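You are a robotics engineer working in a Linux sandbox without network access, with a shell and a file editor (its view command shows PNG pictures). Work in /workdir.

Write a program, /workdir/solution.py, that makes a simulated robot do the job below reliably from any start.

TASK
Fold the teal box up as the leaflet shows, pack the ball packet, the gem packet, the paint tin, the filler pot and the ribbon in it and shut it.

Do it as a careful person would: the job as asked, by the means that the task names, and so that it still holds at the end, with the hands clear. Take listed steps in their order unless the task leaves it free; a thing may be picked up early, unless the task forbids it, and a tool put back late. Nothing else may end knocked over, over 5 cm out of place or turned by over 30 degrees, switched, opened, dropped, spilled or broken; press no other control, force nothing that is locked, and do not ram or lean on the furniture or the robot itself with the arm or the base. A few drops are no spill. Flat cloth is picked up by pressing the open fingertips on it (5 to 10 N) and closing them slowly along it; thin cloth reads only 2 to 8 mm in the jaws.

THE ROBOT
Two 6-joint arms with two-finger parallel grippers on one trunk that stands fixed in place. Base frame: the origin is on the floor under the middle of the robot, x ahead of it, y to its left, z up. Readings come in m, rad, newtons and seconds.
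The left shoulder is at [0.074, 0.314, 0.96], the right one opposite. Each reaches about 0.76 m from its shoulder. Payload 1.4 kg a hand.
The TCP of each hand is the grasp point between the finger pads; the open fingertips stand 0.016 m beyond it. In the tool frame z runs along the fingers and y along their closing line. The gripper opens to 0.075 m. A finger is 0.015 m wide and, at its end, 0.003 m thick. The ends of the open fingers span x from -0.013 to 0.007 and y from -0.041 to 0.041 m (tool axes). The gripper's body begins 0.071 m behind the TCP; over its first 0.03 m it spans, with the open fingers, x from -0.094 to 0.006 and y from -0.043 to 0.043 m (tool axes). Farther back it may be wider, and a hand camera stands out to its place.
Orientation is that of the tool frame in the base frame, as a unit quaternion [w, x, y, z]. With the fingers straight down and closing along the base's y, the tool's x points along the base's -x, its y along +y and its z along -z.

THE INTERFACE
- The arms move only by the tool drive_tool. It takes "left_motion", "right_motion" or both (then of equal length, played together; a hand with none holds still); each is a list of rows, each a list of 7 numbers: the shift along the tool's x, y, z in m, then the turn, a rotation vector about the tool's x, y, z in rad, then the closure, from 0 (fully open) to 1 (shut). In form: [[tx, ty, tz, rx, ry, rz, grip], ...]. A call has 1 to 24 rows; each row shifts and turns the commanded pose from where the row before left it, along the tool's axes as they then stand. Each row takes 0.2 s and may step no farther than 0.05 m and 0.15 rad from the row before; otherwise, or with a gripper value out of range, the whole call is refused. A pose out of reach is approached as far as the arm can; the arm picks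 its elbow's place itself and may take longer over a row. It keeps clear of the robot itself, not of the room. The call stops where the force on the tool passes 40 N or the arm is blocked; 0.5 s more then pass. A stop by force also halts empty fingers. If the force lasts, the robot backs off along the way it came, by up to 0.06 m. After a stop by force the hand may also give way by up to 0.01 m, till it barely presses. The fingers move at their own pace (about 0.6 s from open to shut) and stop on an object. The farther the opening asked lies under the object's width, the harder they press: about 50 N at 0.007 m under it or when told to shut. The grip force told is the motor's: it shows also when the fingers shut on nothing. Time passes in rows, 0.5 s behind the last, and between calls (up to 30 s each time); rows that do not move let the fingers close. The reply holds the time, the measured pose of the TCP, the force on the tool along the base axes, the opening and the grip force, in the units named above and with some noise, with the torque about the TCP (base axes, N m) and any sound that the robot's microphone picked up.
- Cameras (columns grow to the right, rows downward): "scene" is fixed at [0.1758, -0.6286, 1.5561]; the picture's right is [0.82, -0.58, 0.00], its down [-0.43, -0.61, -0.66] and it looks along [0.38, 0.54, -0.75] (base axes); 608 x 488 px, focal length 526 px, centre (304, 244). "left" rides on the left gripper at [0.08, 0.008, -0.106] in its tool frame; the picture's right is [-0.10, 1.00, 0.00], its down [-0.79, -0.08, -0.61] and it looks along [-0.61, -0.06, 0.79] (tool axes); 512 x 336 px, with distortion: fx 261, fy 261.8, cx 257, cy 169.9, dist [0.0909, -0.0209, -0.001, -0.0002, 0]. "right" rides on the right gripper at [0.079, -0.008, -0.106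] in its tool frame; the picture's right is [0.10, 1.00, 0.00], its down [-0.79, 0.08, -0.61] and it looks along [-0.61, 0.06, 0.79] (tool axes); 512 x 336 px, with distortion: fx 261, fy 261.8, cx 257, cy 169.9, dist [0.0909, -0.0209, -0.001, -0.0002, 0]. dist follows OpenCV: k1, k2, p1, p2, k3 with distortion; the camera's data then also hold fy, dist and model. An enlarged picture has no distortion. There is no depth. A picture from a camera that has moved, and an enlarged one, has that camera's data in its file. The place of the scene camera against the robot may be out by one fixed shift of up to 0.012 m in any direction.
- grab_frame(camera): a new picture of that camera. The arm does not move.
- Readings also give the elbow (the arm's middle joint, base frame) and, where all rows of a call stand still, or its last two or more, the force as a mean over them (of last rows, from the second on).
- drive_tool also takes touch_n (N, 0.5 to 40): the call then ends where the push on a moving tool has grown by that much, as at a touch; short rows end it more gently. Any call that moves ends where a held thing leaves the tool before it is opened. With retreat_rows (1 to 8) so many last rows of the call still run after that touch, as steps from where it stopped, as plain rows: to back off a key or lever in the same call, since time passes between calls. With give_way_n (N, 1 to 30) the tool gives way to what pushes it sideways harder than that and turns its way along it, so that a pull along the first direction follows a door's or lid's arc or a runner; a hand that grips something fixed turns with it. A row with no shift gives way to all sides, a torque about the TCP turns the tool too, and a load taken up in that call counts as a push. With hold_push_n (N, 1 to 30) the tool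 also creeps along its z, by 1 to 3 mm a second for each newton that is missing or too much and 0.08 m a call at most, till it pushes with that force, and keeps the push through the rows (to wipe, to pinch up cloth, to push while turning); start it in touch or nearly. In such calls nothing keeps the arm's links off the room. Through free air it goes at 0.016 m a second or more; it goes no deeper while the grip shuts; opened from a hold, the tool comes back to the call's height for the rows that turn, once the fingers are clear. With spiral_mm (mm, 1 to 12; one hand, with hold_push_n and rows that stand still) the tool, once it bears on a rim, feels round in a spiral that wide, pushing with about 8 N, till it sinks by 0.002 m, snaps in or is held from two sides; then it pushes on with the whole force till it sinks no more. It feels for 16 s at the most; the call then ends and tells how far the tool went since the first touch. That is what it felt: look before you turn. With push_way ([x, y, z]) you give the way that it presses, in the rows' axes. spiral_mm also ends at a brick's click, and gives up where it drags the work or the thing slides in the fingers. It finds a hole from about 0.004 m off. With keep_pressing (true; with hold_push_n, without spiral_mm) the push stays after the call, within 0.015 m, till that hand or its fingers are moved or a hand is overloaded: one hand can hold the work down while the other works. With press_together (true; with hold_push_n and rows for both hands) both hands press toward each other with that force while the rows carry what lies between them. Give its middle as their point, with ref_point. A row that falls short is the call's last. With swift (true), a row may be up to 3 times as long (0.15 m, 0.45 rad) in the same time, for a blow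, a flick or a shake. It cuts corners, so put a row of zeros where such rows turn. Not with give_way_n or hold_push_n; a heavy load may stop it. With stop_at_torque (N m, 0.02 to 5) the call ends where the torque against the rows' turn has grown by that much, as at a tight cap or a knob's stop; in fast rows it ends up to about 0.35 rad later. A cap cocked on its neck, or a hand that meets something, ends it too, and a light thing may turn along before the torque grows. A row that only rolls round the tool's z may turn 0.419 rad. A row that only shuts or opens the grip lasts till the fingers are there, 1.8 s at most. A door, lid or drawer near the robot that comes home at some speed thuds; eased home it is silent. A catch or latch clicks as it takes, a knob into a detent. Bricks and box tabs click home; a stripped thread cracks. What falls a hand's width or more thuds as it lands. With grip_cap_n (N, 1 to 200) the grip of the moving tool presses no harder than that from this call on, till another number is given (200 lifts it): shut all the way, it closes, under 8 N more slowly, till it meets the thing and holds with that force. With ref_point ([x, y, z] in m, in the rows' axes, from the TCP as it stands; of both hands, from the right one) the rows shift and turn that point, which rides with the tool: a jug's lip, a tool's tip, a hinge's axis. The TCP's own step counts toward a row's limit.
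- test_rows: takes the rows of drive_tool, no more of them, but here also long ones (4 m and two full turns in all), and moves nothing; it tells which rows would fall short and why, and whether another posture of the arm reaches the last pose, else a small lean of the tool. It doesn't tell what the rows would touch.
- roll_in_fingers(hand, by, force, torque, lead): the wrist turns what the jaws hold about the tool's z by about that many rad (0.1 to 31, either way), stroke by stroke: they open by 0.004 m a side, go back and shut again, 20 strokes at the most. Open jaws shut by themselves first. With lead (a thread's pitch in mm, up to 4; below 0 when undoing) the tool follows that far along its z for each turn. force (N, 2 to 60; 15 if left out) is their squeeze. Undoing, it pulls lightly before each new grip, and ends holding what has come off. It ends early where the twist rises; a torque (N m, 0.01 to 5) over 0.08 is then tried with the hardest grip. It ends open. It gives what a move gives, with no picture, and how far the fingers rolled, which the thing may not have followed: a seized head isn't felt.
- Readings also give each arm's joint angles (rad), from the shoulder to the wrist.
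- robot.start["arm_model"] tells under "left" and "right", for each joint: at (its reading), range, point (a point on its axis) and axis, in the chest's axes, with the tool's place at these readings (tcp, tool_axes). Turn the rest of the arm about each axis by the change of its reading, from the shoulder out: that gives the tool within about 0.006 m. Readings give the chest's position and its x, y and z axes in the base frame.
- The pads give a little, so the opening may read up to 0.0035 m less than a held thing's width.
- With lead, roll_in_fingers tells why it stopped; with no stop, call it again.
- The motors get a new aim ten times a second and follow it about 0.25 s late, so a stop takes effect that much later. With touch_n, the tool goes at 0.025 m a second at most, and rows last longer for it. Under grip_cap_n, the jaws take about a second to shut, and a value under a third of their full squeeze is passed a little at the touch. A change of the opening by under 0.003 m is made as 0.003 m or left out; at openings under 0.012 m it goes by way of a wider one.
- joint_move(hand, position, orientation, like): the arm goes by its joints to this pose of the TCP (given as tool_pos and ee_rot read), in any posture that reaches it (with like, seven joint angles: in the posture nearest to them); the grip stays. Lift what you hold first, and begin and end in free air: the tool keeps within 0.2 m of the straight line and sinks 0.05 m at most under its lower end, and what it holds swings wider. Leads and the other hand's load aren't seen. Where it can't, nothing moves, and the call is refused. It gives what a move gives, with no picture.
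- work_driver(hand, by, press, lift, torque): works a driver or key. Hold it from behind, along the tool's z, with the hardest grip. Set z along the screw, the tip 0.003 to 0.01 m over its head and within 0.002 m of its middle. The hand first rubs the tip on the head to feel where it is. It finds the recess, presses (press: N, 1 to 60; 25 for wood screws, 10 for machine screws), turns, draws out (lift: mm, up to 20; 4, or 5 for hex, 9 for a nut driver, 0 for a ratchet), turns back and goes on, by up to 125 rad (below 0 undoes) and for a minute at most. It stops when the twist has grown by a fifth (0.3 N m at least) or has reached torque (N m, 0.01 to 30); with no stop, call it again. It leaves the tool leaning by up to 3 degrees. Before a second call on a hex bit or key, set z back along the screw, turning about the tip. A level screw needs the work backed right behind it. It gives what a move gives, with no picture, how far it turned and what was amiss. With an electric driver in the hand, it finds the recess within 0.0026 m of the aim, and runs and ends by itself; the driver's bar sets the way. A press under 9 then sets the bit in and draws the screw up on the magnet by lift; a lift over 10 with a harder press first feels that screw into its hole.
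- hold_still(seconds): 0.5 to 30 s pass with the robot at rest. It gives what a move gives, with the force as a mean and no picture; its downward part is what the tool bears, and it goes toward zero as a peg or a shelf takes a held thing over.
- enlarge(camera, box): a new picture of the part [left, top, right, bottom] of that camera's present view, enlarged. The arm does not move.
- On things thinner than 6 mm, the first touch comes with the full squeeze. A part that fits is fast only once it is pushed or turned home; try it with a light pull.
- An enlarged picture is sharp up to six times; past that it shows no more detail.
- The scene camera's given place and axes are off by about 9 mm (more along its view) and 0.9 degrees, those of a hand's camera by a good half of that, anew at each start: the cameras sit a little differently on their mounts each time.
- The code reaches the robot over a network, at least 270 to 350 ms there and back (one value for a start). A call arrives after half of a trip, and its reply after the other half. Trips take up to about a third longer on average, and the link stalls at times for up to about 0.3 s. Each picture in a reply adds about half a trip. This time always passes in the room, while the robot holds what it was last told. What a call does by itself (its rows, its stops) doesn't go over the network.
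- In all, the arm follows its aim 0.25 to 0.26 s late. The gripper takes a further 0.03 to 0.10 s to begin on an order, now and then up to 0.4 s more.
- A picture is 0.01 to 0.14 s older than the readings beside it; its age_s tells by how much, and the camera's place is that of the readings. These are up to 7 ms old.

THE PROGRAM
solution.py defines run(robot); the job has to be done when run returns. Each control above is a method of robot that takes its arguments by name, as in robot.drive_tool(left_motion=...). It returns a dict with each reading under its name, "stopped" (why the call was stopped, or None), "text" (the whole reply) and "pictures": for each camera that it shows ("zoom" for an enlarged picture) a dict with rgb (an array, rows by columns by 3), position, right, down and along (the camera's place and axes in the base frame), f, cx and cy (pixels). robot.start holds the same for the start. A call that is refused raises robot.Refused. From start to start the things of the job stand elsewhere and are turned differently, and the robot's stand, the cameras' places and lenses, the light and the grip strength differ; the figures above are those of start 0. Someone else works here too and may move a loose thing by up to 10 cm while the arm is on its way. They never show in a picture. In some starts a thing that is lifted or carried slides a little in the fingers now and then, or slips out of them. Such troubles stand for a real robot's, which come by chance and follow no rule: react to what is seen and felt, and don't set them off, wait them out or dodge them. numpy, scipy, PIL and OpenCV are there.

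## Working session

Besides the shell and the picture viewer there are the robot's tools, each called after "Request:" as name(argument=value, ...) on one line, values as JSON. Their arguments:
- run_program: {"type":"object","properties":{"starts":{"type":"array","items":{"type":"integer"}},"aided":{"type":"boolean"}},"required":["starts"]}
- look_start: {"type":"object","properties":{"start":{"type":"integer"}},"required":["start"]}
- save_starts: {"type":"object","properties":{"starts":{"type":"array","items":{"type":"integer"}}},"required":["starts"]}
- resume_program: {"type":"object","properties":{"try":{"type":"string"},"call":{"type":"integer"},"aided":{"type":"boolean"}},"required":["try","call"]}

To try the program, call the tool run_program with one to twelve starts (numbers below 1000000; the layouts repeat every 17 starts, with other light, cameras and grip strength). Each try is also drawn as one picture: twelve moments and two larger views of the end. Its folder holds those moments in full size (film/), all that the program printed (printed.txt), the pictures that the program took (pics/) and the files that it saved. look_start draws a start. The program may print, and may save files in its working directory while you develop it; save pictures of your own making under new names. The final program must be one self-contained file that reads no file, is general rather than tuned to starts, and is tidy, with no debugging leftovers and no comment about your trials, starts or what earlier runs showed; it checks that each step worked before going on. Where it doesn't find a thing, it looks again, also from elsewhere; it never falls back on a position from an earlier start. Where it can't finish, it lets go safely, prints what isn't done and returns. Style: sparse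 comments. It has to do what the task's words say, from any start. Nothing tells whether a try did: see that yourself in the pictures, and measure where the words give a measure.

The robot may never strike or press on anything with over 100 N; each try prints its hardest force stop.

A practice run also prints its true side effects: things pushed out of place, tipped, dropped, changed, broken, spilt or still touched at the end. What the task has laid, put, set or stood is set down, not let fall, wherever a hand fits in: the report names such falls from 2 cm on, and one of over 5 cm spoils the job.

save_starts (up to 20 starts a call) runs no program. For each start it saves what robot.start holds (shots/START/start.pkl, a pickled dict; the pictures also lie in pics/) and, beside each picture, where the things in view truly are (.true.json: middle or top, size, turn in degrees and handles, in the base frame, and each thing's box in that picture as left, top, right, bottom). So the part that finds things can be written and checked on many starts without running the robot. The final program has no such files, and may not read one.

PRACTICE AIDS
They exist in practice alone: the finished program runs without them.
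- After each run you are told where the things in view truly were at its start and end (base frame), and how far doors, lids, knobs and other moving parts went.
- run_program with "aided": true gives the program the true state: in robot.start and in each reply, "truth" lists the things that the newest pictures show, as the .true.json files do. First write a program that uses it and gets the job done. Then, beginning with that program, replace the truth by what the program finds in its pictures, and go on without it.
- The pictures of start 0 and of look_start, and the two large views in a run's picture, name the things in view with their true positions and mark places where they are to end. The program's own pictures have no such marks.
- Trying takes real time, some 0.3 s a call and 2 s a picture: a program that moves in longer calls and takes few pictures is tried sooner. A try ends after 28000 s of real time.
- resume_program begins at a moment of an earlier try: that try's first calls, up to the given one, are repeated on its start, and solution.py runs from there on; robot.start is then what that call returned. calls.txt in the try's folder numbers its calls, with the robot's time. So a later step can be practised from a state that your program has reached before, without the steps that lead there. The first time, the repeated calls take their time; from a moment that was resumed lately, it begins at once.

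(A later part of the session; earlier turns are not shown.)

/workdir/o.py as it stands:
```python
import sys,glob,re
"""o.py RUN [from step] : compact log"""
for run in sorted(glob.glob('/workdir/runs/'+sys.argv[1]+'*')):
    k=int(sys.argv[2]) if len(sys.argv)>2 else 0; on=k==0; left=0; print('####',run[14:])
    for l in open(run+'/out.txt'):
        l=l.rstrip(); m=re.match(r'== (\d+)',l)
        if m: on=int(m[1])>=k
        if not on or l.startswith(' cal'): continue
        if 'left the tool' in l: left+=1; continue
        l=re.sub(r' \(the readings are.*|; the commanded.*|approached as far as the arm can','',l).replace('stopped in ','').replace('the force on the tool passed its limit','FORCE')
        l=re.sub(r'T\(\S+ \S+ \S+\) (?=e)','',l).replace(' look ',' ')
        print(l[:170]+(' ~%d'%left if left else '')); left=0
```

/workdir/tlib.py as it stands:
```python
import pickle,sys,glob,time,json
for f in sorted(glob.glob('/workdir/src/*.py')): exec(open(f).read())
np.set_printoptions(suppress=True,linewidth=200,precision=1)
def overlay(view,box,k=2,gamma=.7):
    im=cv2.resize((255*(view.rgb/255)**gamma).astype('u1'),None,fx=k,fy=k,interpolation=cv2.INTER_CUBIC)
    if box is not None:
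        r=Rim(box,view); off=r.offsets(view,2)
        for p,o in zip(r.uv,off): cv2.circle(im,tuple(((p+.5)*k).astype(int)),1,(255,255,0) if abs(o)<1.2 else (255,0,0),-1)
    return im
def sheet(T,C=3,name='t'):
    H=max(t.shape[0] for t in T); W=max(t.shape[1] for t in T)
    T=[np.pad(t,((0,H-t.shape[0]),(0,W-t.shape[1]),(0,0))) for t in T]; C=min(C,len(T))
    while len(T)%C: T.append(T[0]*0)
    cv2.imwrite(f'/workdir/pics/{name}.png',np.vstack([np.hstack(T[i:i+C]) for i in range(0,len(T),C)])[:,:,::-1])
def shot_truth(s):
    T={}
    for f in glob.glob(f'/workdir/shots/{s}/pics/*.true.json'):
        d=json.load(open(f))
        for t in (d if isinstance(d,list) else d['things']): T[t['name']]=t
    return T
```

```bash
cd /workdir; cat lk.py; ls runs/080_start62 runs/080_start62/film; cat /tmp/tt.py
```

```text
"""lk.py run n1,n2,.. [k] [cols] : overlays of logged looks (refit with current code if env R=1)"""
import sys,os
exec(open('/workdir/tlib.py').read())
def looks(tag):
    return pickle.load(open(sorted(glob.glob('/workdir/runs/'+tag+'*'))[-1]+'/looks.pkl','rb'))
def mkview(l):
    p=dict(l['pic']); p['rgb']=cv2.imdecode(p['rgb'],1); v=View(p); v.pose=l['pose']; return v
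if __name__=='__main__':
    L=looks(sys.argv[1]); ns=list(map(int,sys.argv[2].split(','))); k=float(sys.argv[3]) if len(sys.argv)>3 else 1.5; T=[]
    for l in L:
        if l['n'] in ns:
            v=mkview(l); b=Box(*l['fit'][:2])
            if os.environ.get('R'):
                f=find_box(Box(*l['box']),v,l['unsure'],*l['a'],**l['kw']); b=f.box; print(l['n'],f.count,round(f.share,2),f.good,{c:(round(b.fold[c]),f.shows(c)) for c in l['unsure'] or ()})
            im=overlay(v,None if os.environ.get('N') else b,k); cv2.putText(im,str(l['n']),(20,30),0,.8,(255,255,255),2); T.append(im)
    sheet(T,int(sys.argv[4]) if len(sys.argv)>4 else 2)
runs/080_start62:
calls.pkl
calls.txt
film
film.png
looks.pkl
out.txt
pics
printed.txt
solution.py
state1.pkl
state10.pkl
state2.pkl
state3.pkl
state4.pkl
state5.pkl
state6.pkl
state7.pkl
state8.pkl
state9.pkl

runs/080_start62/film:
00_0s.png
01_52s.png
02_119s.png
03_196s.png
04_316s.png
05_499s.png
06_782s.png
07_965s.png
08_1192s.png
09_1468s.png
10_1909s.png
11_2260s.png
import sys,glob,pickle
run=sorted(glob.glob('/workdir/runs/'+sys.argv[1]+'*'))[-1]; a,b=int(sys.argv[2]),int(sys.argv[3]); last=None
for n,name,kw,r in pickle.load(open(run+'/calls.pkl','rb')):
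    t={x['name']:x for x in r.get('truth',[])}
    v=[round(t['teal box '+k]['now']) if 'teal box '+k in t else None for k in sys.argv[4:]]
    if a<=n<=b and v!=last and 't' in r: print(n,'t%.0f'%r['t'],v,end='; '); last=v
```

```bash
cd /workdir && python3 o.py 080 10 | grep -E "####|tuck \((69|71|74|78|82|84)|lag|steady" | cut -c1-130 | awk '/####/{n=0} {if(n++<11)print}'
```

```text
#### 080_start17
  #740 steady [-41.3  78.5  50.8] T(0.424 -0.019 1) top 81 inner 98 near 91 nbe 82 fbe 87
  #762 lag -0.0006 T(0.424 -0.020 2) top 81 inner 98 lid 62 flap 61 nw 91
  #771 tuck (69, -7, 100, 25) T(0.424 -0.020 2) top 81 inner 98 lid 72 flap 91 nw 91 fw 89
  #774 tuck (71, -9, 114, 25) T(0.424 -0.020 2) top 81 inner 98 lid 74 flap 95 nw 91 fw 89
  #777 tuck (74, -10, 117, 24) T(0.424 -0.020 2) top 81 inner 98 lid 76 flap 94 nw 90 fw 89
  #780 tuck (78, -10, 117, 24) T(0.424 -0.020 1) top 81 inner 98 lid 81 flap 105 nw 90 fw 89
  #783 tuck (82, -10, 116, 20) T(0.424 -0.020 1) top 81 inner 98 lid 82 flap 105 nw 90 fw 89
  #786 tuck (84, -10, 113, 18) T(0.424 -0.020 1) top 81 inner 98 lid 84 flap 104 nw 90 fw 89
  #789 lag -0.0044 T(0.424 -0.020 1) top 83 inner 96 lid 90 flap 90 nw 90
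  #791 lag -0.0031 T(0.424 -0.020 1) top 83 inner 96 lid 92 flap 88 nw 90
#### 080_start48
  #821 steady [-43.3  76.7  49.9] T(0.357 -0.098 -1) top 84 inner 96 nbe 87 fbe 86
  #841 lag -0.0014 T(0.357 -0.099 -1) top 84 inner 96 lid 62 flap 63 nw 94 fw 90
  #850 tuck (69, -7, 100, 25) T(0.357 -0.099 -1) top 84 inner 96 lid 71 flap 97 nw 93 fw 90
  #853 tuck (71, -9, 114, 25) T(0.357 -0.099 -1) top 84 inner 96 lid 72 flap 102 nw 93 fw 90
  #856 tuck (74, -10, 117, 24) T(0.357 -0.099 -1) top 84 inner 96 lid 76 flap 104 nw 93 fw 90
  #859 tuck (78, -10, 117, 24) T(0.357 -0.099 -1) top 84 inner 96 lid 78 flap 111 nw 93 fw 90
  #862 tuck (82, -10, 116, 20) T(0.357 -0.099 -1) top 84 inner 96 lid 82 flap 110 nw 92 fw 89
  #865 tuck (84, -10, 113, 18) T(0.357 -0.099 -1) top 84 inner 96 lid 83 flap 109 nw 92 fw 89
  #868 lag -0.0027 T(0.357 -0.099 -1) top 84 inner 96 lid 89 flap 90 nw 92 fw 89
  #870 lag -0.0014 T(0.357 -0.099 -1) top 84 inner 96 lid 90 flap 89 nw 92 fw 89
#### 080_start54
  #793 steady [-40.2  74.9  53.9] T(0.353 -0.189 1) top 83 inner 96 nbe 87 fbe 87
  #813 lag -0.0019 T(0.350 -0.193 -1) top 83 inner 96 lid 59 flap 70 nw 91
  #822 tuck (69, -7, 100, 25) T(0.350 -0.193 -1) top 83 inner 96 lid 69 flap 100 nw 91 fw 90
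  #825 tuck (71, -9, 114, 25) T(0.350 -0.193 -1) top 83 inner 96 lid 71 flap 103 nw 91 fw 90
  #828 tuck (74, -10, 117, 24) T(0.350 -0.193 -1) top 83 inner 96 lid 74 flap 112 nw 90 fw 90
  #831 tuck (78, -10, 117, 24) T(0.350 -0.193 -1) top 83 inner 96 lid 76 flap 113 nw 90 fw 90
  #834 tuck (82, -10, 116, 20) T(0.350 -0.193 -1) top 83 inner 96 lid 80 flap 113 nw 90 fw 90
  #837 tuck (84, -10, 113, 18) T(0.350 -0.193 -1) top 83 inner 96 lid 81 flap 113 nw 90 fw 90
  #840 lag -0.0004 T(0.350 -0.194 -1) top 83 inner 96 lid 85 flap 93 nw 90
  #842 lag -0.0003 T(0.350 -0.194 -1) top 83 inner 96 lid 86 flap 92 nw 90
#### 080_start57
  #705 steady [-43.6  78.6  50.5] T(0.414 -0.038 0) top 81 inner 98 nbe 87 fbe 87
  #725 lag 0.0012 T(0.415 -0.039 0) top 81 inner 98 lid 62 flap 61 nw 88 fw 92
  #734 tuck (69, -7, 100, 25) T(0.415 -0.039 0) top 81 inner 98 lid 72 flap 98 nw 88 fw 92
  #737 tuck (71, -9, 114, 25) T(0.415 -0.040 0) top 81 inner 98 lid 73 flap 102 nw 88 fw 91
  #740 tuck (74, -10, 117, 24) T(0.415 -0.040 0) top 81 inner 98 lid 76 flap 105 nw 88 fw 91
  #743 tuck (78, -10, 117, 24) T(0.415 -0.040 0) top 81 inner 98 lid 80 flap 112 nw 88 fw 90
  #746 tuck (82, -10, 116, 20) T(0.415 -0.040 0) top 81 inner 98 lid 82 flap 111 nw 88 fw 90
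  #749 tuck (84, -10, 113, 18) T(0.415 -0.040 0) top 81 inner 98 lid 82 flap 110 nw 88 fw 90
  #752 lag -0.0051 T(0.415 -0.040 0) top 82 inner 98 lid 90 flap 90 nw 88 fw 90
  #754 lag -0.0042 T(0.415 -0.040 0) top 82 inner 98 lid 92 flap 88 nw 88 fw 90
#### 080_start58
  #778 steady [-43.3  78.1  50.4] T(0.390 -0.034 2) top 80 inner 99 nbe 87 fbe 87
  #800 lag -0.0004 T(0.390 -0.035 2) top 80 inner 99 lid 60 flap 60 nw 93
  #809 tuck (69, -7, 100, 25) T(0.390 -0.035 2) top 80 inner 99 lid 69 flap 98 nw 93 fw 92
  #812 tuck (71, -9, 114, 25) T(0.390 -0.035 2) top 80 inner 99 lid 72 flap 102 nw 93 fw 91
  #815 tuck (74, -10, 117, 24) T(0.390 -0.035 2) top 80 inner 99 lid 74 flap 102 nw 92 fw 91
  #818 tuck (78, -10, 117, 24) T(0.390 -0.035 2) top 80 inner 99 lid 77 flap 106 nw 92 fw 91
  #821 tuck (82, -10, 116, 20) T(0.390 -0.035 2) top 80 inner 99 lid 81 flap 106 nw 92 fw 90
  #824 tuck (84, -10, 113, 18) T(0.390 -0.035 2) top 80 inner 99 lid 83 flap 105 nw 92 fw 90
  #827 lag -0.0003 T(0.389 -0.035 2) top 81 inner 99 lid 86 flap 92 nw 92
  #829 lag -0.0005 T(0.389 -0.035 2) top 81 inner 99 lid 88 flap 91 nw 92
#### 080_start59
  #776 steady [-41.5  78.5  51.1] T(0.404 -0.064 -2) top 81 inner 98 nbe 87
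  #797 lag 0.0003 T(0.405 -0.065 -1) top 81 inner 98 lid 61 flap 60 nw 91
  #806 tuck (69, -7, 100, 25) T(0.405 -0.065 -1) top 81 inner 98 lid 70 flap 92 nw 90 fw 91
  #809 tuck (71, -9, 114, 25) T(0.405 -0.065 -1) top 81 inner 98 lid 73 flap 94 nw 90 fw 91
  #812 tuck (74, -10, 117, 24) T(0.405 -0.065 -1) top 81 inner 98 lid 75 flap 94 nw 90 fw 90
  #815 tuck (78, -10, 117, 24) T(0.405 -0.065 -1) top 81 inner 98 lid 80 flap 99 nw 90 fw 90
  #818 tuck (82, -10, 116, 20) T(0.405 -0.065 -1) top 81 inner 98 lid 81 flap 99 nw 90 fw 90
  #821 tuck (84, -10, 113, 18) T(0.405 -0.065 -1) top 81 inner 98 lid 83 flap 97 nw 90 fw 90
  #824 lag -0.0035 T(0.405 -0.066 -1) top 81 inner 98 lid 88 flap 91 nw 90
  #826 lag -0.0037 T(0.405 -0.066 -1) top 81 inner 98 lid 90 flap 89 nw 90
#### 080_start60
  #758 steady [-42.8  78.8  51.8] T(0.381 -0.025 3) top 81 inner 98 nbe 87 fbe 87
  #779 lag 0.0005 T(0.382 -0.026 3) top 81 inner 98 lid 61 flap 62 nw 93
  #788 tuck (69, -7, 100, 25) T(0.382 -0.026 3) top 81 inner 98 lid 71 flap 92 nw 93 fw 90
  #791 tuck (71, -9, 114, 25) T(0.382 -0.026 3) top 81 inner 98 lid 73 flap 95 nw 93 fw 90
  #794 tuck (74, -10, 117, 24) T(0.382 -0.026 3) top 81 inner 98 lid 77 flap 94 nw 92 fw 90
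  #797 tuck (78, -10, 117, 24) T(0.382 -0.026 3) top 81 inner 98 lid 78 flap 99 nw 92 fw 90
  #800 tuck (82, -10, 116, 20) T(0.382 -0.027 3) top 81 inner 98 lid 82 flap 98 nw 92 fw 90
  #803 tuck (84, -10, 113, 18) T(0.382 -0.027 3) top 81 inner 98 lid 83 flap 97 nw 92 fw 90
  #806 lag -0.0016 T(0.382 -0.027 3) top 81 inner 98 lid 88 flap 91 nw 92
  #808 lag -0.0007 T(0.382 -0.027 3) top 81 inner 98 lid 89 flap 90 nw 92
#### 080_start61
  #778 steady [-44.6  78.   51.3] T(0.398 -0.036 1) top 80 inner 99 nbe 87 fbe 86
  #800 lag 0.0002 T(0.398 -0.037 2) top 80 inner 99 lid 60 flap 63 nw 91
  #809 tuck (69, -7, 100, 25) T(0.398 -0.037 2) top 80 inner 99 lid 70 flap 105 nw 90 fw 91
  #812 tuck (71, -9, 114, 25) T(0.398 -0.037 2) top 80 inner 99 lid 72 flap 111 nw 90 fw 91
  #815 tuck (74, -10, 117, 24) T(0.398 -0.037 2) top 80 inner 99 lid 76 flap 114 nw 90 fw 90
  #818 tuck (78, -10, 117, 24) T(0.398 -0.037 1) top 80 inner 99 lid 78 flap 114 nw 90 fw 90
  #821 tuck (82, -10, 116, 20) T(0.398 -0.037 1) top 80 inner 99 lid 80 flap 113 nw 89 fw 90
  #824 tuck (84, -10, 113, 18) T(0.398 -0.037 1) top 80 inner 99 lid 80 flap 113 nw 89 fw 90
  #827 lag -0.0043 T(0.398 -0.038 1) top 80 inner 99 lid 89 flap 90 nw 89
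  #829 lag -0.0031 T(0.398 -0.038 1) top 80 inner 99 lid 91 flap 89 nw 89
#### 080_start62
  #708 steady [-43.1  76.8  51.7] T(0.369 -0.131 0) top 84 inner 95 nbe 87 fbe 87
  #727 lag -0.0002 T(0.369 -0.132 0) top 84 inner 95 lid 63 flap 62 nw 93
  #735 tuck (69, -7, 100, 25) T(0.369 -0.132 0) top 84 inner 95 lid 72 flap 88 nw 93 fw 91
  #738 tuck (71, -9, 114, 25) T(0.369 -0.132 0) top 84 inner 95 lid 74 flap 92 nw 92 fw 90
  #741 tuck (74, -10, 117, 24) T(0.369 -0.132 0) top 84 inner 95 lid 77 flap 92 nw 92 fw 90
  #744 tuck (78, -10, 117, 24) T(0.369 -0.132 0) top 85 inner 95 lid 78 flap 89 nw 92 fw 90
  #747 tuck (82, -10, 116, 20) T(0.369 -0.133 0) top 87 inner 92 lid 78 flap 88 nw 92 fw 90
  #750 tuck (84, -10, 113, 18) T(0.369 -0.133 0) top 88 inner 91 lid 78 flap 88 nw 92 fw 90
  #753 lag 0.0178 T(0.369 -0.133 0) front 89 top 90 inner 90 lid 78 flap 88 nw 92 fw 90
  #762 tuck (69, -7, 100, 25) T(0.369 -0.133 0) top 90 inner 89 lid 78 flap 88 nw 92 fw 90
#### 080_start64
  #847 steady [-42.5  78.4  51.8] T(0.397 -0.033 1) top 80 inner 99 nbe 86 fbe 87
  #868 lag 0.0004 T(0.398 -0.034 2) top 80 inner 99 lid 63 flap 62 nw 93
  #877 tuck (69, -7, 100, 25) T(0.398 -0.034 2) top 80 inner 99 lid 72 flap 96 nw 93 fw 92
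  #880 tuck (71, -9, 114, 25) T(0.398 -0.034 2) top 80 inner 99 lid 74 flap 100 nw 92 fw 91
  #883 tuck (74, -10, 117, 24) T(0.398 -0.034 2) top 80 inner 99 lid 78 flap 102 nw 92 fw 91
  #886 tuck (78, -10, 117, 24) T(0.398 -0.034 2) top 80 inner 99 lid 82 flap 100 nw 92 fw 91
  #889 tuck (82, -10, 116, 20) T(0.398 -0.034 2) top 80 inner 99 lid 84 flap 100 fw 90
  #892 tuck (84, -10, 113, 18) T(0.398 -0.034 2) top 80 inner 99 lid 87 flap 98 fw 90
  #895 lag -0.0023 T(0.399 -0.033 2) top 81 inner 98 lid 90 flap 90 nw 91
  #897 lag -0.0025 T(0.399 -0.033 2) top 81 inner 98 lid 92 flap 88 nw 91
#### 080_start67
  #747 steady [-41.7  77.1  50.6] T(0.407 -0.047 1) top 80 inner 99 nbe 87
  #768 lag 0.0005 T(0.407 -0.048 2) top 80 inner 99 lid 63 flap 62 nw 92
  #777 tuck (69, -7, 100, 25) T(0.407 -0.048 2) top 80 inner 99 lid 72 flap 95 nw 92 fw 90
  #780 tuck (71, -9, 114, 25) T(0.407 -0.048 2) top 80 inner 99 lid 73 flap 98 nw 92 fw 90
  #783 tuck (74, -10, 117, 24) T(0.407 -0.048 2) top 80 inner 99 lid 78 flap 96 nw 91 fw 90
  #786 tuck (78, -10, 117, 24) T(0.407 -0.048 2) top 80 inner 99 lid 81 flap 98 nw 91 fw 90
  #789 tuck (82, -10, 116, 20) T(0.407 -0.048 2) top 80 inner 99 lid 83 flap 97 fw 90
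  #790 tuck (84, -10, 113, 18) T(0.407 -0.048 2) top 80 inner 99 lid 84 flap 96 fw 90
  #793 lag -0.004 T(0.407 -0.048 2) top 81 inner 98 lid 89 flap 90 nw 91 fw 90
  #795 lag -0.0024 T(0.407 -0.048 2) top 81 inner 98 lid 90 flap 90 nw 91 fw 90
#### 080_start69
  #823 steady [-42.1  76.7  52.6] T(0.373 -0.158 1) top 84 inner 96 nbe 87 fbe 87
  #843 lag 0.0002 T(0.373 -0.160 1) top 84 inner 95 lid 61 flap 65 nw 91
  #852 tuck (69, -7, 100, 25) T(0.373 -0.160 1) top 84 inner 95 lid 71 flap 92 nw 91 fw 92
  #855 tuck (71, -9, 114, 25) T(0.373 -0.160 1) top 84 inner 95 lid 73 flap 97 nw 90 fw 92
  #858 tuck (74, -10, 117, 24) T(0.373 -0.160 1) top 84 inner 95 lid 75 flap 101 nw 90 fw 91
  #861 tuck (78, -10, 117, 24) T(0.373 -0.160 1) top 84 inner 95 lid 79 flap 105 nw 90 fw 91
  #862 tuck (82, -10, 116, 20) T(0.373 -0.160 1) top 84 inner 95 lid 82 flap 104 nw 90 fw 90
  #865 tuck (84, -10, 113, 18) T(0.373 -0.160 1) top 84 inner 95 lid 84 flap 103 nw 90 fw 90
  #868 lag -0.0012 T(0.373 -0.161 1) top 84 inner 95 lid 88 flap 91 nw 90
  #870 lag -0.0005 T(0.373 -0.161 1) top 84 inner 95 lid 90 flap 90 nw 90
```

```bash
cd /workdir && cat src/b_box.py; cat src/d_arm.py
```

```text
TABLE = 0.740
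CARD = 0.0028


def mirrored(points):
    return [(-x, y) for x, y in points[::-1]]


def build_panels():
    """name: (parent, hinge point, hinge axis, outline) in the flat blank; x to the far side, y to the front."""
    def whole(half):
        return half + mirrored(half)

    ear = [(84.8, 83.5), (133, 83.5), (133, 122.5), (123.2, 142.3), (84.8, 142.3)]
    wing = [(76.5, -295), (122.7, -276.2), (122.7, -193.5), (114, -176.3), (104.3, -162), (95.4, -152.1),
            (86, -146.3), (76.5, -145)]
    table = {
        "base": (None, (0, 0), X, whole([(81.5, -86.5), (81.5, 86.5)])),
        "front": ("base", (0, 86.5), X, whole([(83, 86.5), (83, 139.7)])),
        "top": ("front", (0, 139.7), X, whole([(78.8, 139.7), (78.5, 146.5)])),
        "inner": ("top", (0, 146.5), X, whole([(78.5, 146.5), (75.5, 196.5)])),
        "back": ("base", (0, -86.5), -X, whole([(81.7, -139.7), (81.7, -86.5)])),
        "lid": ("back", (0, -139.7), -X, whole([(78.2, -302.4), (78.2, -139.7)])),
        "flap": ("lid", (0, -302.4), -X, whole([(60.7, -345.3), (72.5, -302.4)])),
    }
    for side, s in SIDES.items():
        flip = list if s > 0 else mirrored
        table[side] = ("base", (81.5 * s, 0), -s * Y, flip([(81.5, -83.5), (134.8, -83.5), (134.8, 83.5), (81.5, 83.5)]))
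        table[side + " front ear"] = (side, (0, 83.5), X, flip(ear))
        table[side + " back ear"] = (side, (0, -83.5), -X, flip([(x, -y) for x, y in ear[::-1]]))
        table[side + " wing"] = ("lid", (76.5 * s, 0), -s * Y, flip(wing))
        table[side + " tab"] = ("inner", (0, 196.5), X, flip([(27, 196.5), (63, 196.5), (60, 199.5), (30, 199.5)]))
    return {name: (parent, np.r_[hinge, 0] / 1000, axis, np.array(outline) / 1000)
            for name, (parent, hinge, axis, outline) in table.items()}


def lineage(name):
    return [name] + lineage(PANELS[name][0]) if name else []


def walls(outline):
    """Outward normals and offsets of a convex outline's edges."""
    d = np.roll(outline, -1, 0) - outline
    normal = np.c_[d[:, 1], -d[:, 0]] / np.linalg.norm(d, axis=1)[:, None]
    return normal, (normal * outline).sum(1)


def beyond(outline, points):
    normal, offset = walls(outline)
    return (points[..., :2] @ normal.T - offset).max(-1)


def build_rim(step=0.005):
    """Each panel as a slab of planes (flagged where they show teal), and points along the edges of its faces."""
    slabs, rows = [], []
    for i, (name, (parent, _, _, outline)) in enumerate(PANELS.items()):
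        kin = [PANELS[n][3] for n in NAMES if n == parent or PANELS[n][0] == name]
        planes = [(0, 0, 1, CARD / 2, 1), (0, 0, -1, CARD / 2, 1)]
        for a, b, normal, offset in zip(outline, np.roll(outline, -1, 0), *walls(outline)):
            length = np.linalg.norm(b - a)
            count = max(1, int(length / step))
            points = a + np.outer((np.arange(count) + 0.5) / count, b - a)
            joined = np.min([beyond(k, points + 0.001 * normal) for k in kin], 0) < 0
            planes.append((*normal, 0, offset, joined.mean() > 0.6))
            rows += [(i, *p, z, *(b - a) / length, 0) for p in points for z in (CARD / 2, -CARD / 2) if length > 0.008]
        slabs.append(np.array(planes, float))
    rows = np.array(rows)
    return slabs, rows[:, 0].astype(int), rows[:, 1:4], rows[:, 4:7]


SIDES = {"near": -1, "far": 1}
PANELS = build_panels()
NAMES = list(PANELS)
CREASES = [n for n in NAMES[1:] if not n.endswith("tab")]
SWINGS = np.array([[crease in lineage(name) for crease in CREASES] for name in NAMES])
SLABS, RIM_PANEL, RIM_AT, RIM_WAY = build_rim()
HULLS = [np.array([(*point, z) for a, b in zip(outline, np.roll(outline, -1, 0)) for point in np.linspace(a, b, 5)[1:]
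                   for z in (CARD / 2, -CARD / 2)]) for *_, outline in PANELS.values()]


def lying(x, y, yaw):
    return frame(rot(Z * yaw), [x, y, TABLE + CARD / 2])


class Box:
    """Where the base lies and how far each crease is folded (degrees)."""

    def __init__(self, pose, fold=None):
        self.pose = pose
        self.fold = dict.fromkeys(NAMES[1:], 0.0) | (fold or {})
        self.frames = {"base": pose}
        for name in NAMES[1:]:
            parent, hinge, axis, _ = PANELS[name]
            self.frames[name] = self.frames[parent] @ about(hinge, axis * self.fold[name] * RAD)

    @property
    def spot(self):
        return self.pose[0, 3], self.pose[1, 3], np.arctan2(self.pose[1, 0], self.pose[0, 0])

    def folded(self, fold):
        return Box(self.pose, self.fold | fold)

    def moved(self, pose):
        return Box(pose, self.fold)

    def hit(self, eye, rays):
        """How far along each ray the card is met, and whether it shows teal there."""
        depth, teal = np.full(len(rays), np.inf), np.zeros(len(rays), bool)
        for name, planes in zip(NAMES, SLABS):
            back = inv(self.frames[name])
            slope = rays @ (planes[:, :3] @ back[:3, :3]).T + 1e-12
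            t = (planes[:, 3] - planes[:, :3] @ apply(back, eye)) / slope
            entries = np.where(slope < 0, t, -np.inf)
            enter = entries.max(1)
            met = (enter < np.where(slope > 0, t, np.inf).min(1)) & (enter > 0) & (enter < depth)
            depth[met], teal[met] = enter[met], planes[entries[met].argmax(1), 4] > 0
        return depth, teal


OPENING = 0.075
TIP = np.array([-0.003, 0, 0.016])
NO_FORCE = np.zeros(3)


class Trouble(Exception):
    pass


def tool(z, cam, point, at=TIP):
    """The pose with the fingers along z, the camera towards cam and the tool's point at on this point."""
    R = aim(z, cam)
    return frame(R, point - R @ at)


def raised(pose, height):
    return frame(None, Z * height) @ pose


def backed(pose, distance):
    return pose @ frame(None, -Z * distance)


def hand_hull(width):
    """Points on the fingers, the gripper's body and the camera, with the jaws this wide."""
    fingers = [(x, side * (500 * width + y), 16 - d) for d in range(0, 72, 7) for x in np.linspace(-13 - 0.93 * d, 7, 5)
               for y in (0, 3 + 0.325 * d) for side in (-1, 1)]
    body = itertools.product(np.linspace(-94, 6, 6), (-43, 0, 43), [-71])
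    camera = itertools.product((60, 97), (-20, 20), (-93, -118))
    return np.array([*fingers, *body, *camera]) / 1000


class Hand:
    """One arm: what it was told, where it is meant to be, and how its readings differ from the truth."""

    # joint offsets, base shift, camera shift and turn, give of the big and the small joints under weight
    PRIOR = np.r_[0, -0.03, np.zeros(13), 0.1 * RAD, 0.7 * RAD]
    SPREAD = np.r_[0.02, 0.04, 0.04, 0.08, 0.04, 0.03, [0.015] * 3, 0.004, 0.004, 0.007, [0.007] * 3, 0.04 * RAD, 0.3 * RAD]
    SOFTNESS = 1 / np.repeat([80, 10], 3)
    FLEX = np.repeat([0.06, 0.42], 3) * RAD
    # balls that stand for the hand
    BALLS = np.array([(0, 0, 0, 24), (-12, 0, -35, 17), (-50, 0, -50, 17), (-12, 35, -85, 15), (-12, -35, -85, 15),
                      (-75, 35, -85, 15), (-75, -35, -85, 15), (-44, 0, -125, 32), (80, 0, -106, 15)]) / 1000

    def __init__(self, start, name):
        self.name = name
        self.chain = Chain(start, name)
        self.mount = inv(read_pose(start, name)) @ View(start["pictures"][name]).read
        self.errors = self.PRIOR.copy()
        self.width, self.at, self.cap = OPENING, TIP, 200
        self.note(start)
        self.yield_to_stop()
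        self.adrift = False

    def note(self, reply):
        self.read = read_pose(reply, self.name)
        self.opening, self.squeeze = reply[self.name + "_gripper_width"], reply[self.name + "_gripper_force"]

    def yield_to_stop(self):
        self.told, self.force, self.trim, self.adrift = self.read, NO_FORCE, np.zeros(6), True
        self.want = self.true(self.chain.solve(self.read)[0])

    def bend(self, q, errors):
        return errors[:6] - np.repeat(errors[15:], 3) * self.chain.weights(q)

    def true(self, q, errors=None):
        errors = self.errors if errors is None else errors
        return frame(None, errors[6:9]) @ self.chain.forward(q + self.bend(q, errors))

    def joints(self, pose):
        """What the motors read when the hand truly has this pose."""
        q = self.chain.solve(frame(None, -self.errors[6:9]) @ pose)[0]
        return q - self.bend(q - self.bend(q, self.errors), self.errors)

    def lens(self, errors):
        return self.mount @ frame(rot(errors[12:15]), errors[9:12])

    def camera(self, view, errors=None):
        errors = self.errors if errors is None else errors
        q = self.chain.solve(view.read @ inv(self.mount))[0]
        return self.true(q, errors) @ self.lens(errors)

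    def order(self, pose, force=NO_FORCE, at=TIP):
        """The joint angles to command so that the soft arm has this pose and pushes with this force."""
        q = self.joints(pose)
        if not force.any():
            return q
        lead = self.chain.torques(q, at, force) * (self.SOFTNESS + self.FLEX)
        shift, turn = gap(self.chain.forward(q), self.chain.forward(q + lead))
        return q + lead / max(1, shift / 0.082, turn / 0.26)

    @property
    def pose(self):
        q = self.chain.solve(self.read)[0]
        return self.true(q - self.FLEX * self.chain.torques(q, self.at, self.force))

    def ease(self, pose, force=NO_FORCE, at=TIP):
        """How far this pose keeps from the joints' ends, the table, the trunk and the other arm; below 0 it can't be had."""
        height = (apply(pose, self.BALLS[3:, :3])[:, 2] - self.BALLS[3:, 3]).min() - TABLE - 0.01
        return min(3 * height, *(self.room(self.order(pose, f, at)) for f in ((force, NO_FORCE) if force.any() else (force,))))

    def lifted(self, pose, height):
        """The pose raised, and drawn in as far as the arm's length asks for."""
        pose = raised(pose, max(0, height))
        inward = frame(None, 0.005 * unit((self.chain.point[0] - pose[:3, 3]) * [1, 1, 0]))
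        for _ in range(30):
            if self.joints(pose)[2] > self.chain.range[2, 0] + 0.04:
                break
            pose = inward @ pose
        return pose

    def above(self, q, height):
        """The joint angles changed so that neither fingertip hangs under this height."""
        pose = self.true(q)
        lack = height - apply(pose, TIP)[2] + abs(pose[2, 1]) * self.width / 2
        return self.joints(self.lifted(pose, lack)) if lack > 0 else q

    def balls(self, pose):
        elbow, knuckle, wrist = self.chain.solve(pose)[1]
        centres = np.vstack([apply(pose, self.BALLS[:, :3]), wrist, knuckle, (elbow + 3 * knuckle) / 4])
        return np.c_[centres, np.r_[self.BALLS[:, 3], 0.05, 0.04, 0.05]]

    def room(self, q):
        balls = self.balls(self.chain.forward(q))
        plate = np.hypot(np.maximum(balls[:, 0] - 0.175, 0), np.maximum(np.abs(balls[:, 2] - 0.858) - 0.038, 0))
        other = (np.linalg.norm(balls[:, None, :3] - self.others[:, :3], axis=2) - self.others[:, 3]).min(1)
        room = (np.minimum(plate, other) - balls[:, 3]).min()
        return min((q - self.chain.range[:, 0]).min(), (self.chain.range[:, 1] - q).min(), 3 * room)

    def easiest(self, options, poses, enough=0.07):
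        """The first option whose poses are all had with ease, else the one that comes nearest to that."""
        best, most = None, -np.inf
        for option in options:
            ease = min(self.ease(*p) if isinstance(p, tuple) else self.ease(p) for p in poses(option))
            if ease > most:
                best, most = option, ease
            if ease > enough:
                break
        return best

    def calibrate(self, sightings, spot, leeway):
        """Fits the errors to views of the box at rest; gives the box's spot and each view's misfit in m."""
        seen = [(view, inv(view.pose) @ fit.box.pose, fit.covariance[:6, :6]) for view, fit in sightings]
        seen = [(view, T, np.linalg.inv(np.linalg.cholesky(4 * C + np.diag(np.repeat([0.0005, 0.002], 3) ** 2))))
                for view, T, C in seen]
        prior, spread = np.r_[self.PRIOR, spot], np.r_[self.SPREAD, leeway, leeway, 5 * leeway]

        def misses(p):
            box = lying(*p[-3:])
            poses = [self.camera(view, p[:-3]) @ T for view, T, _ in seen]
            return [np.r_[T[:3, 3] - box[:3, 3], rotvec(T[:3, :3] @ box[:3, :3].T)] for T in poses]

        def residuals(p):
            return np.concatenate([W @ miss for miss, (_, _, W) in zip(misses(p), seen)] + [(p - prior) / spread])

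        p = least_squares(residuals, np.r_[self.errors, spot], loss="soft_l1", f_scale=2, x_scale=spread, ftol=1e-3).x
        self.errors = p[:-3]
        self.want = self.true(self.chain.solve(self.told)[0])
        return p[-3:], np.linalg.norm(np.array(misses(p))[:, :3], axis=1)


class Rig:
    """Moves the hands by true poses."""

    def __init__(self, robot):
        self.robot = robot
        self.left, self.right = self.hands = [Hand(robot.start, name) for name in ("left", "right")]
        self.clicks = 0
        self.note(robot.start)

    def note(self, reply):
        for hand in self.hands:
            hand.note(reply)
        for hand, other in (self.hands, self.hands[::-1]):
            hand.others = other.balls(other.read)
        self.clicks += sum(line.count("click") for line in reply.get("text", "").split("\n") if line.startswith("heard"))
        return reply

    def wait(self, seconds):
        self.note(self.robot.hold_still(seconds=seconds))

    def view(self, hand):
        view = View(self.robot.grab_frame(camera=hand.name)["pictures"][hand.name])
        hull = hand_hull(hand.opening + 0.001)
        fingers, body = hull[hull[:, 2] > -0.06], hull[hull[:, 2] == -0.071]
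        parts = fingers[fingers[:, 1] > 0], fingers[fingers[:, 1] < 0], np.r_[body, body - 0.035 * Z]
        view.pose = hand.lens(hand.errors)
        view.hide(parts)
        view.pose = hand.camera(view)
        return view

    def play(self, hand, steps, cap=200):
        """Drives through joint angles and openings. A card's edge that slips off a finger is no reason to stop."""
        for _ in range(50):
            rows, reached, told = [], [], hand.told
            for index, (q, width) in enumerate(steps):
                pose = hand.chain.forward(np.clip(q, *(hand.chain.range + [0.005, -0.005]).T))
                shift, turn = gap(told, pose)
                count = int(max(shift / 0.048, turn / 0.145)) + 1
                for way in [blend(told, pose, (i + 1) / count) for i in range(count)]:
                    step, told = inv(told) @ way, way
                    rows.append([*step[:3, 3].tolist(), *rotvec(step[:3, :3]).tolist(),
                                 float(np.clip(1 - width / OPENING, 0, 1))])
                    reached.append((index, way))
            reply = self.note(self.robot.drive_tool(**{hand.name + "_motion": rows[:24]}, grip_cap_n=min(cap, hand.cap)))
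            stop = reply["stopped"]
            short = re.search(r"row (\d+): ([^;]*); short by (\S+) m and ([\d.]+) rad", reply["text"])
            if stop:
                self.recover(hand, stop)
                steps = steps[reached[int(re.search(r"row (\d+)", stop)[1]) - 1][0]:]
            elif short:
                if float(short[3]) > 0.008 or float(short[4]) > 0.15:
                    hand.yield_to_stop()
                    raise Trouble(short[2])
                hand.told, hand.adrift = hand.read, True
                steps = steps[reached[int(short[1]) - 1][0] + 1:]
                if not steps:
                    return
            elif len(rows) > 24:
                hand.told, steps = reached[23][1], steps[reached[24][0]:]
            else:
                hand.told = told
                return
        raise Trouble("the arm keeps being stopped")

    def recover(self, hand, stop):
        """A stop takes the push off both hands; one that was holding the work takes it up again."""
        other = self.left if hand is self.right else self.right
        for each in self.hands:
            each.told, each.adrift = each.read, True
        if other.name + " hand" in stop:
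            other.yield_to_stop()
        elif other.force.any():
            self.move(other, other.want, force=other.force, at=other.at)
        if "left the tool" not in stop:
            hand.yield_to_stop()
            raise Trouble(stop)

    def move(self, hand, poses, width=None, force=NO_FORCE, at=TIP, speed=0.15, turn=0.7, settle=0, cap=200):
        """Goes straight from pose to pose; settle is how often the arm's lag is then made up for."""
        poses = poses if isinstance(poses, list) else [poses]
        widths = width if isinstance(width, list) else [hand.width if width is None else width] * len(poses)
        steps = []
        for pose, hand.width in zip(poses, widths):
            shift, angle = gap(hand.want, pose)
            count = int(max(5 * shift / speed, 5 * angle / turn, np.linalg.norm(force - hand.force) / 4)) + 1
            for s in np.arange(1, count + 1) / count:
                q = hand.order(hand.lifted(blend(hand.want, pose, s), 0), (1 - s) * hand.force + s * force, at)
                steps.append((q + hand.trim, hand.width))
            hand.want, hand.force, hand.at = pose, force, at
        self.play(hand, steps, cap)
        for _ in range(settle):
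            if np.linalg.norm(apply(hand.pose, at) - apply(hand.want, at)) < 0.001:
                break
            lag = hand.joints(hand.want) - hand.joints(hand.pose)
            hand.trim = np.clip(hand.trim + 0.8 * lag, -0.03, 0.03)
            self.play(hand, [(hand.order(hand.want, force, at) + hand.trim, hand.width)], cap)

    def grip(self, hand, width, cap=200):
        self.move(hand, [hand.want] * 3, width, hand.force, hand.at, cap=cap)

    def travel(self, hand, pose, width=None, over=0.0):
        """Goes by the joints through free air, on a long way with the fingertips at the height over; they close last."""
        way = [hand.want, hand.lifted(pose, 0)]
        shift, turn = gap(*way)
        if shift > 0.05 or turn > 0.5:
            way[1:1] = [hand.lifted(T, over - apply(T, TIP)[2]) for T in way]
        if hand.adrift:
            self.anchor(hand)
        low, high = (hand.chain.range + [0.01, -0.01]).T
        way = [np.clip(hand.joints(T), low, high) for T in way]
        width = hand.width if width is None else width
        steps = []
        for a, b in zip(way, way[1:]):
            hand.width = width if b is way[-1] else max(width, hand.width)
            count = int(np.abs(b - a) @ [0.5, 0.5, 0.4, 0.25, 0.2, 0.05] / 0.06 + np.abs(b - a).max() / 0.16) + 1
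            path = np.linspace(a, b, count + 1)[1:]
            if len(way) > 2 and a is way[1]:
                path[:-1] = np.reshape([hand.above(q, over - 0.012) for q in path[:-1]], (-1, 6))
            steps += [(q, hand.width) for q in path]
        hand.want, hand.force, hand.trim = hand.true(way[-1]), NO_FORCE, np.zeros(6)
        self.play(hand, steps)

    def anchor(self, hand):
        """After a stop the commanded pose is known only roughly; a move by the joints sets it anew."""
        pose = hand.read
        x, y, z, w = Rotation.from_matrix(pose[:3, :3]).as_quat().tolist()
        try:
            self.note(self.robot.joint_move(hand=hand.name, position=pose[:3, 3].tolist(), orientation=[w, x, y, z]))
        except self.robot.Refused:
            return
        hand.told, hand.adrift = pose, False
```

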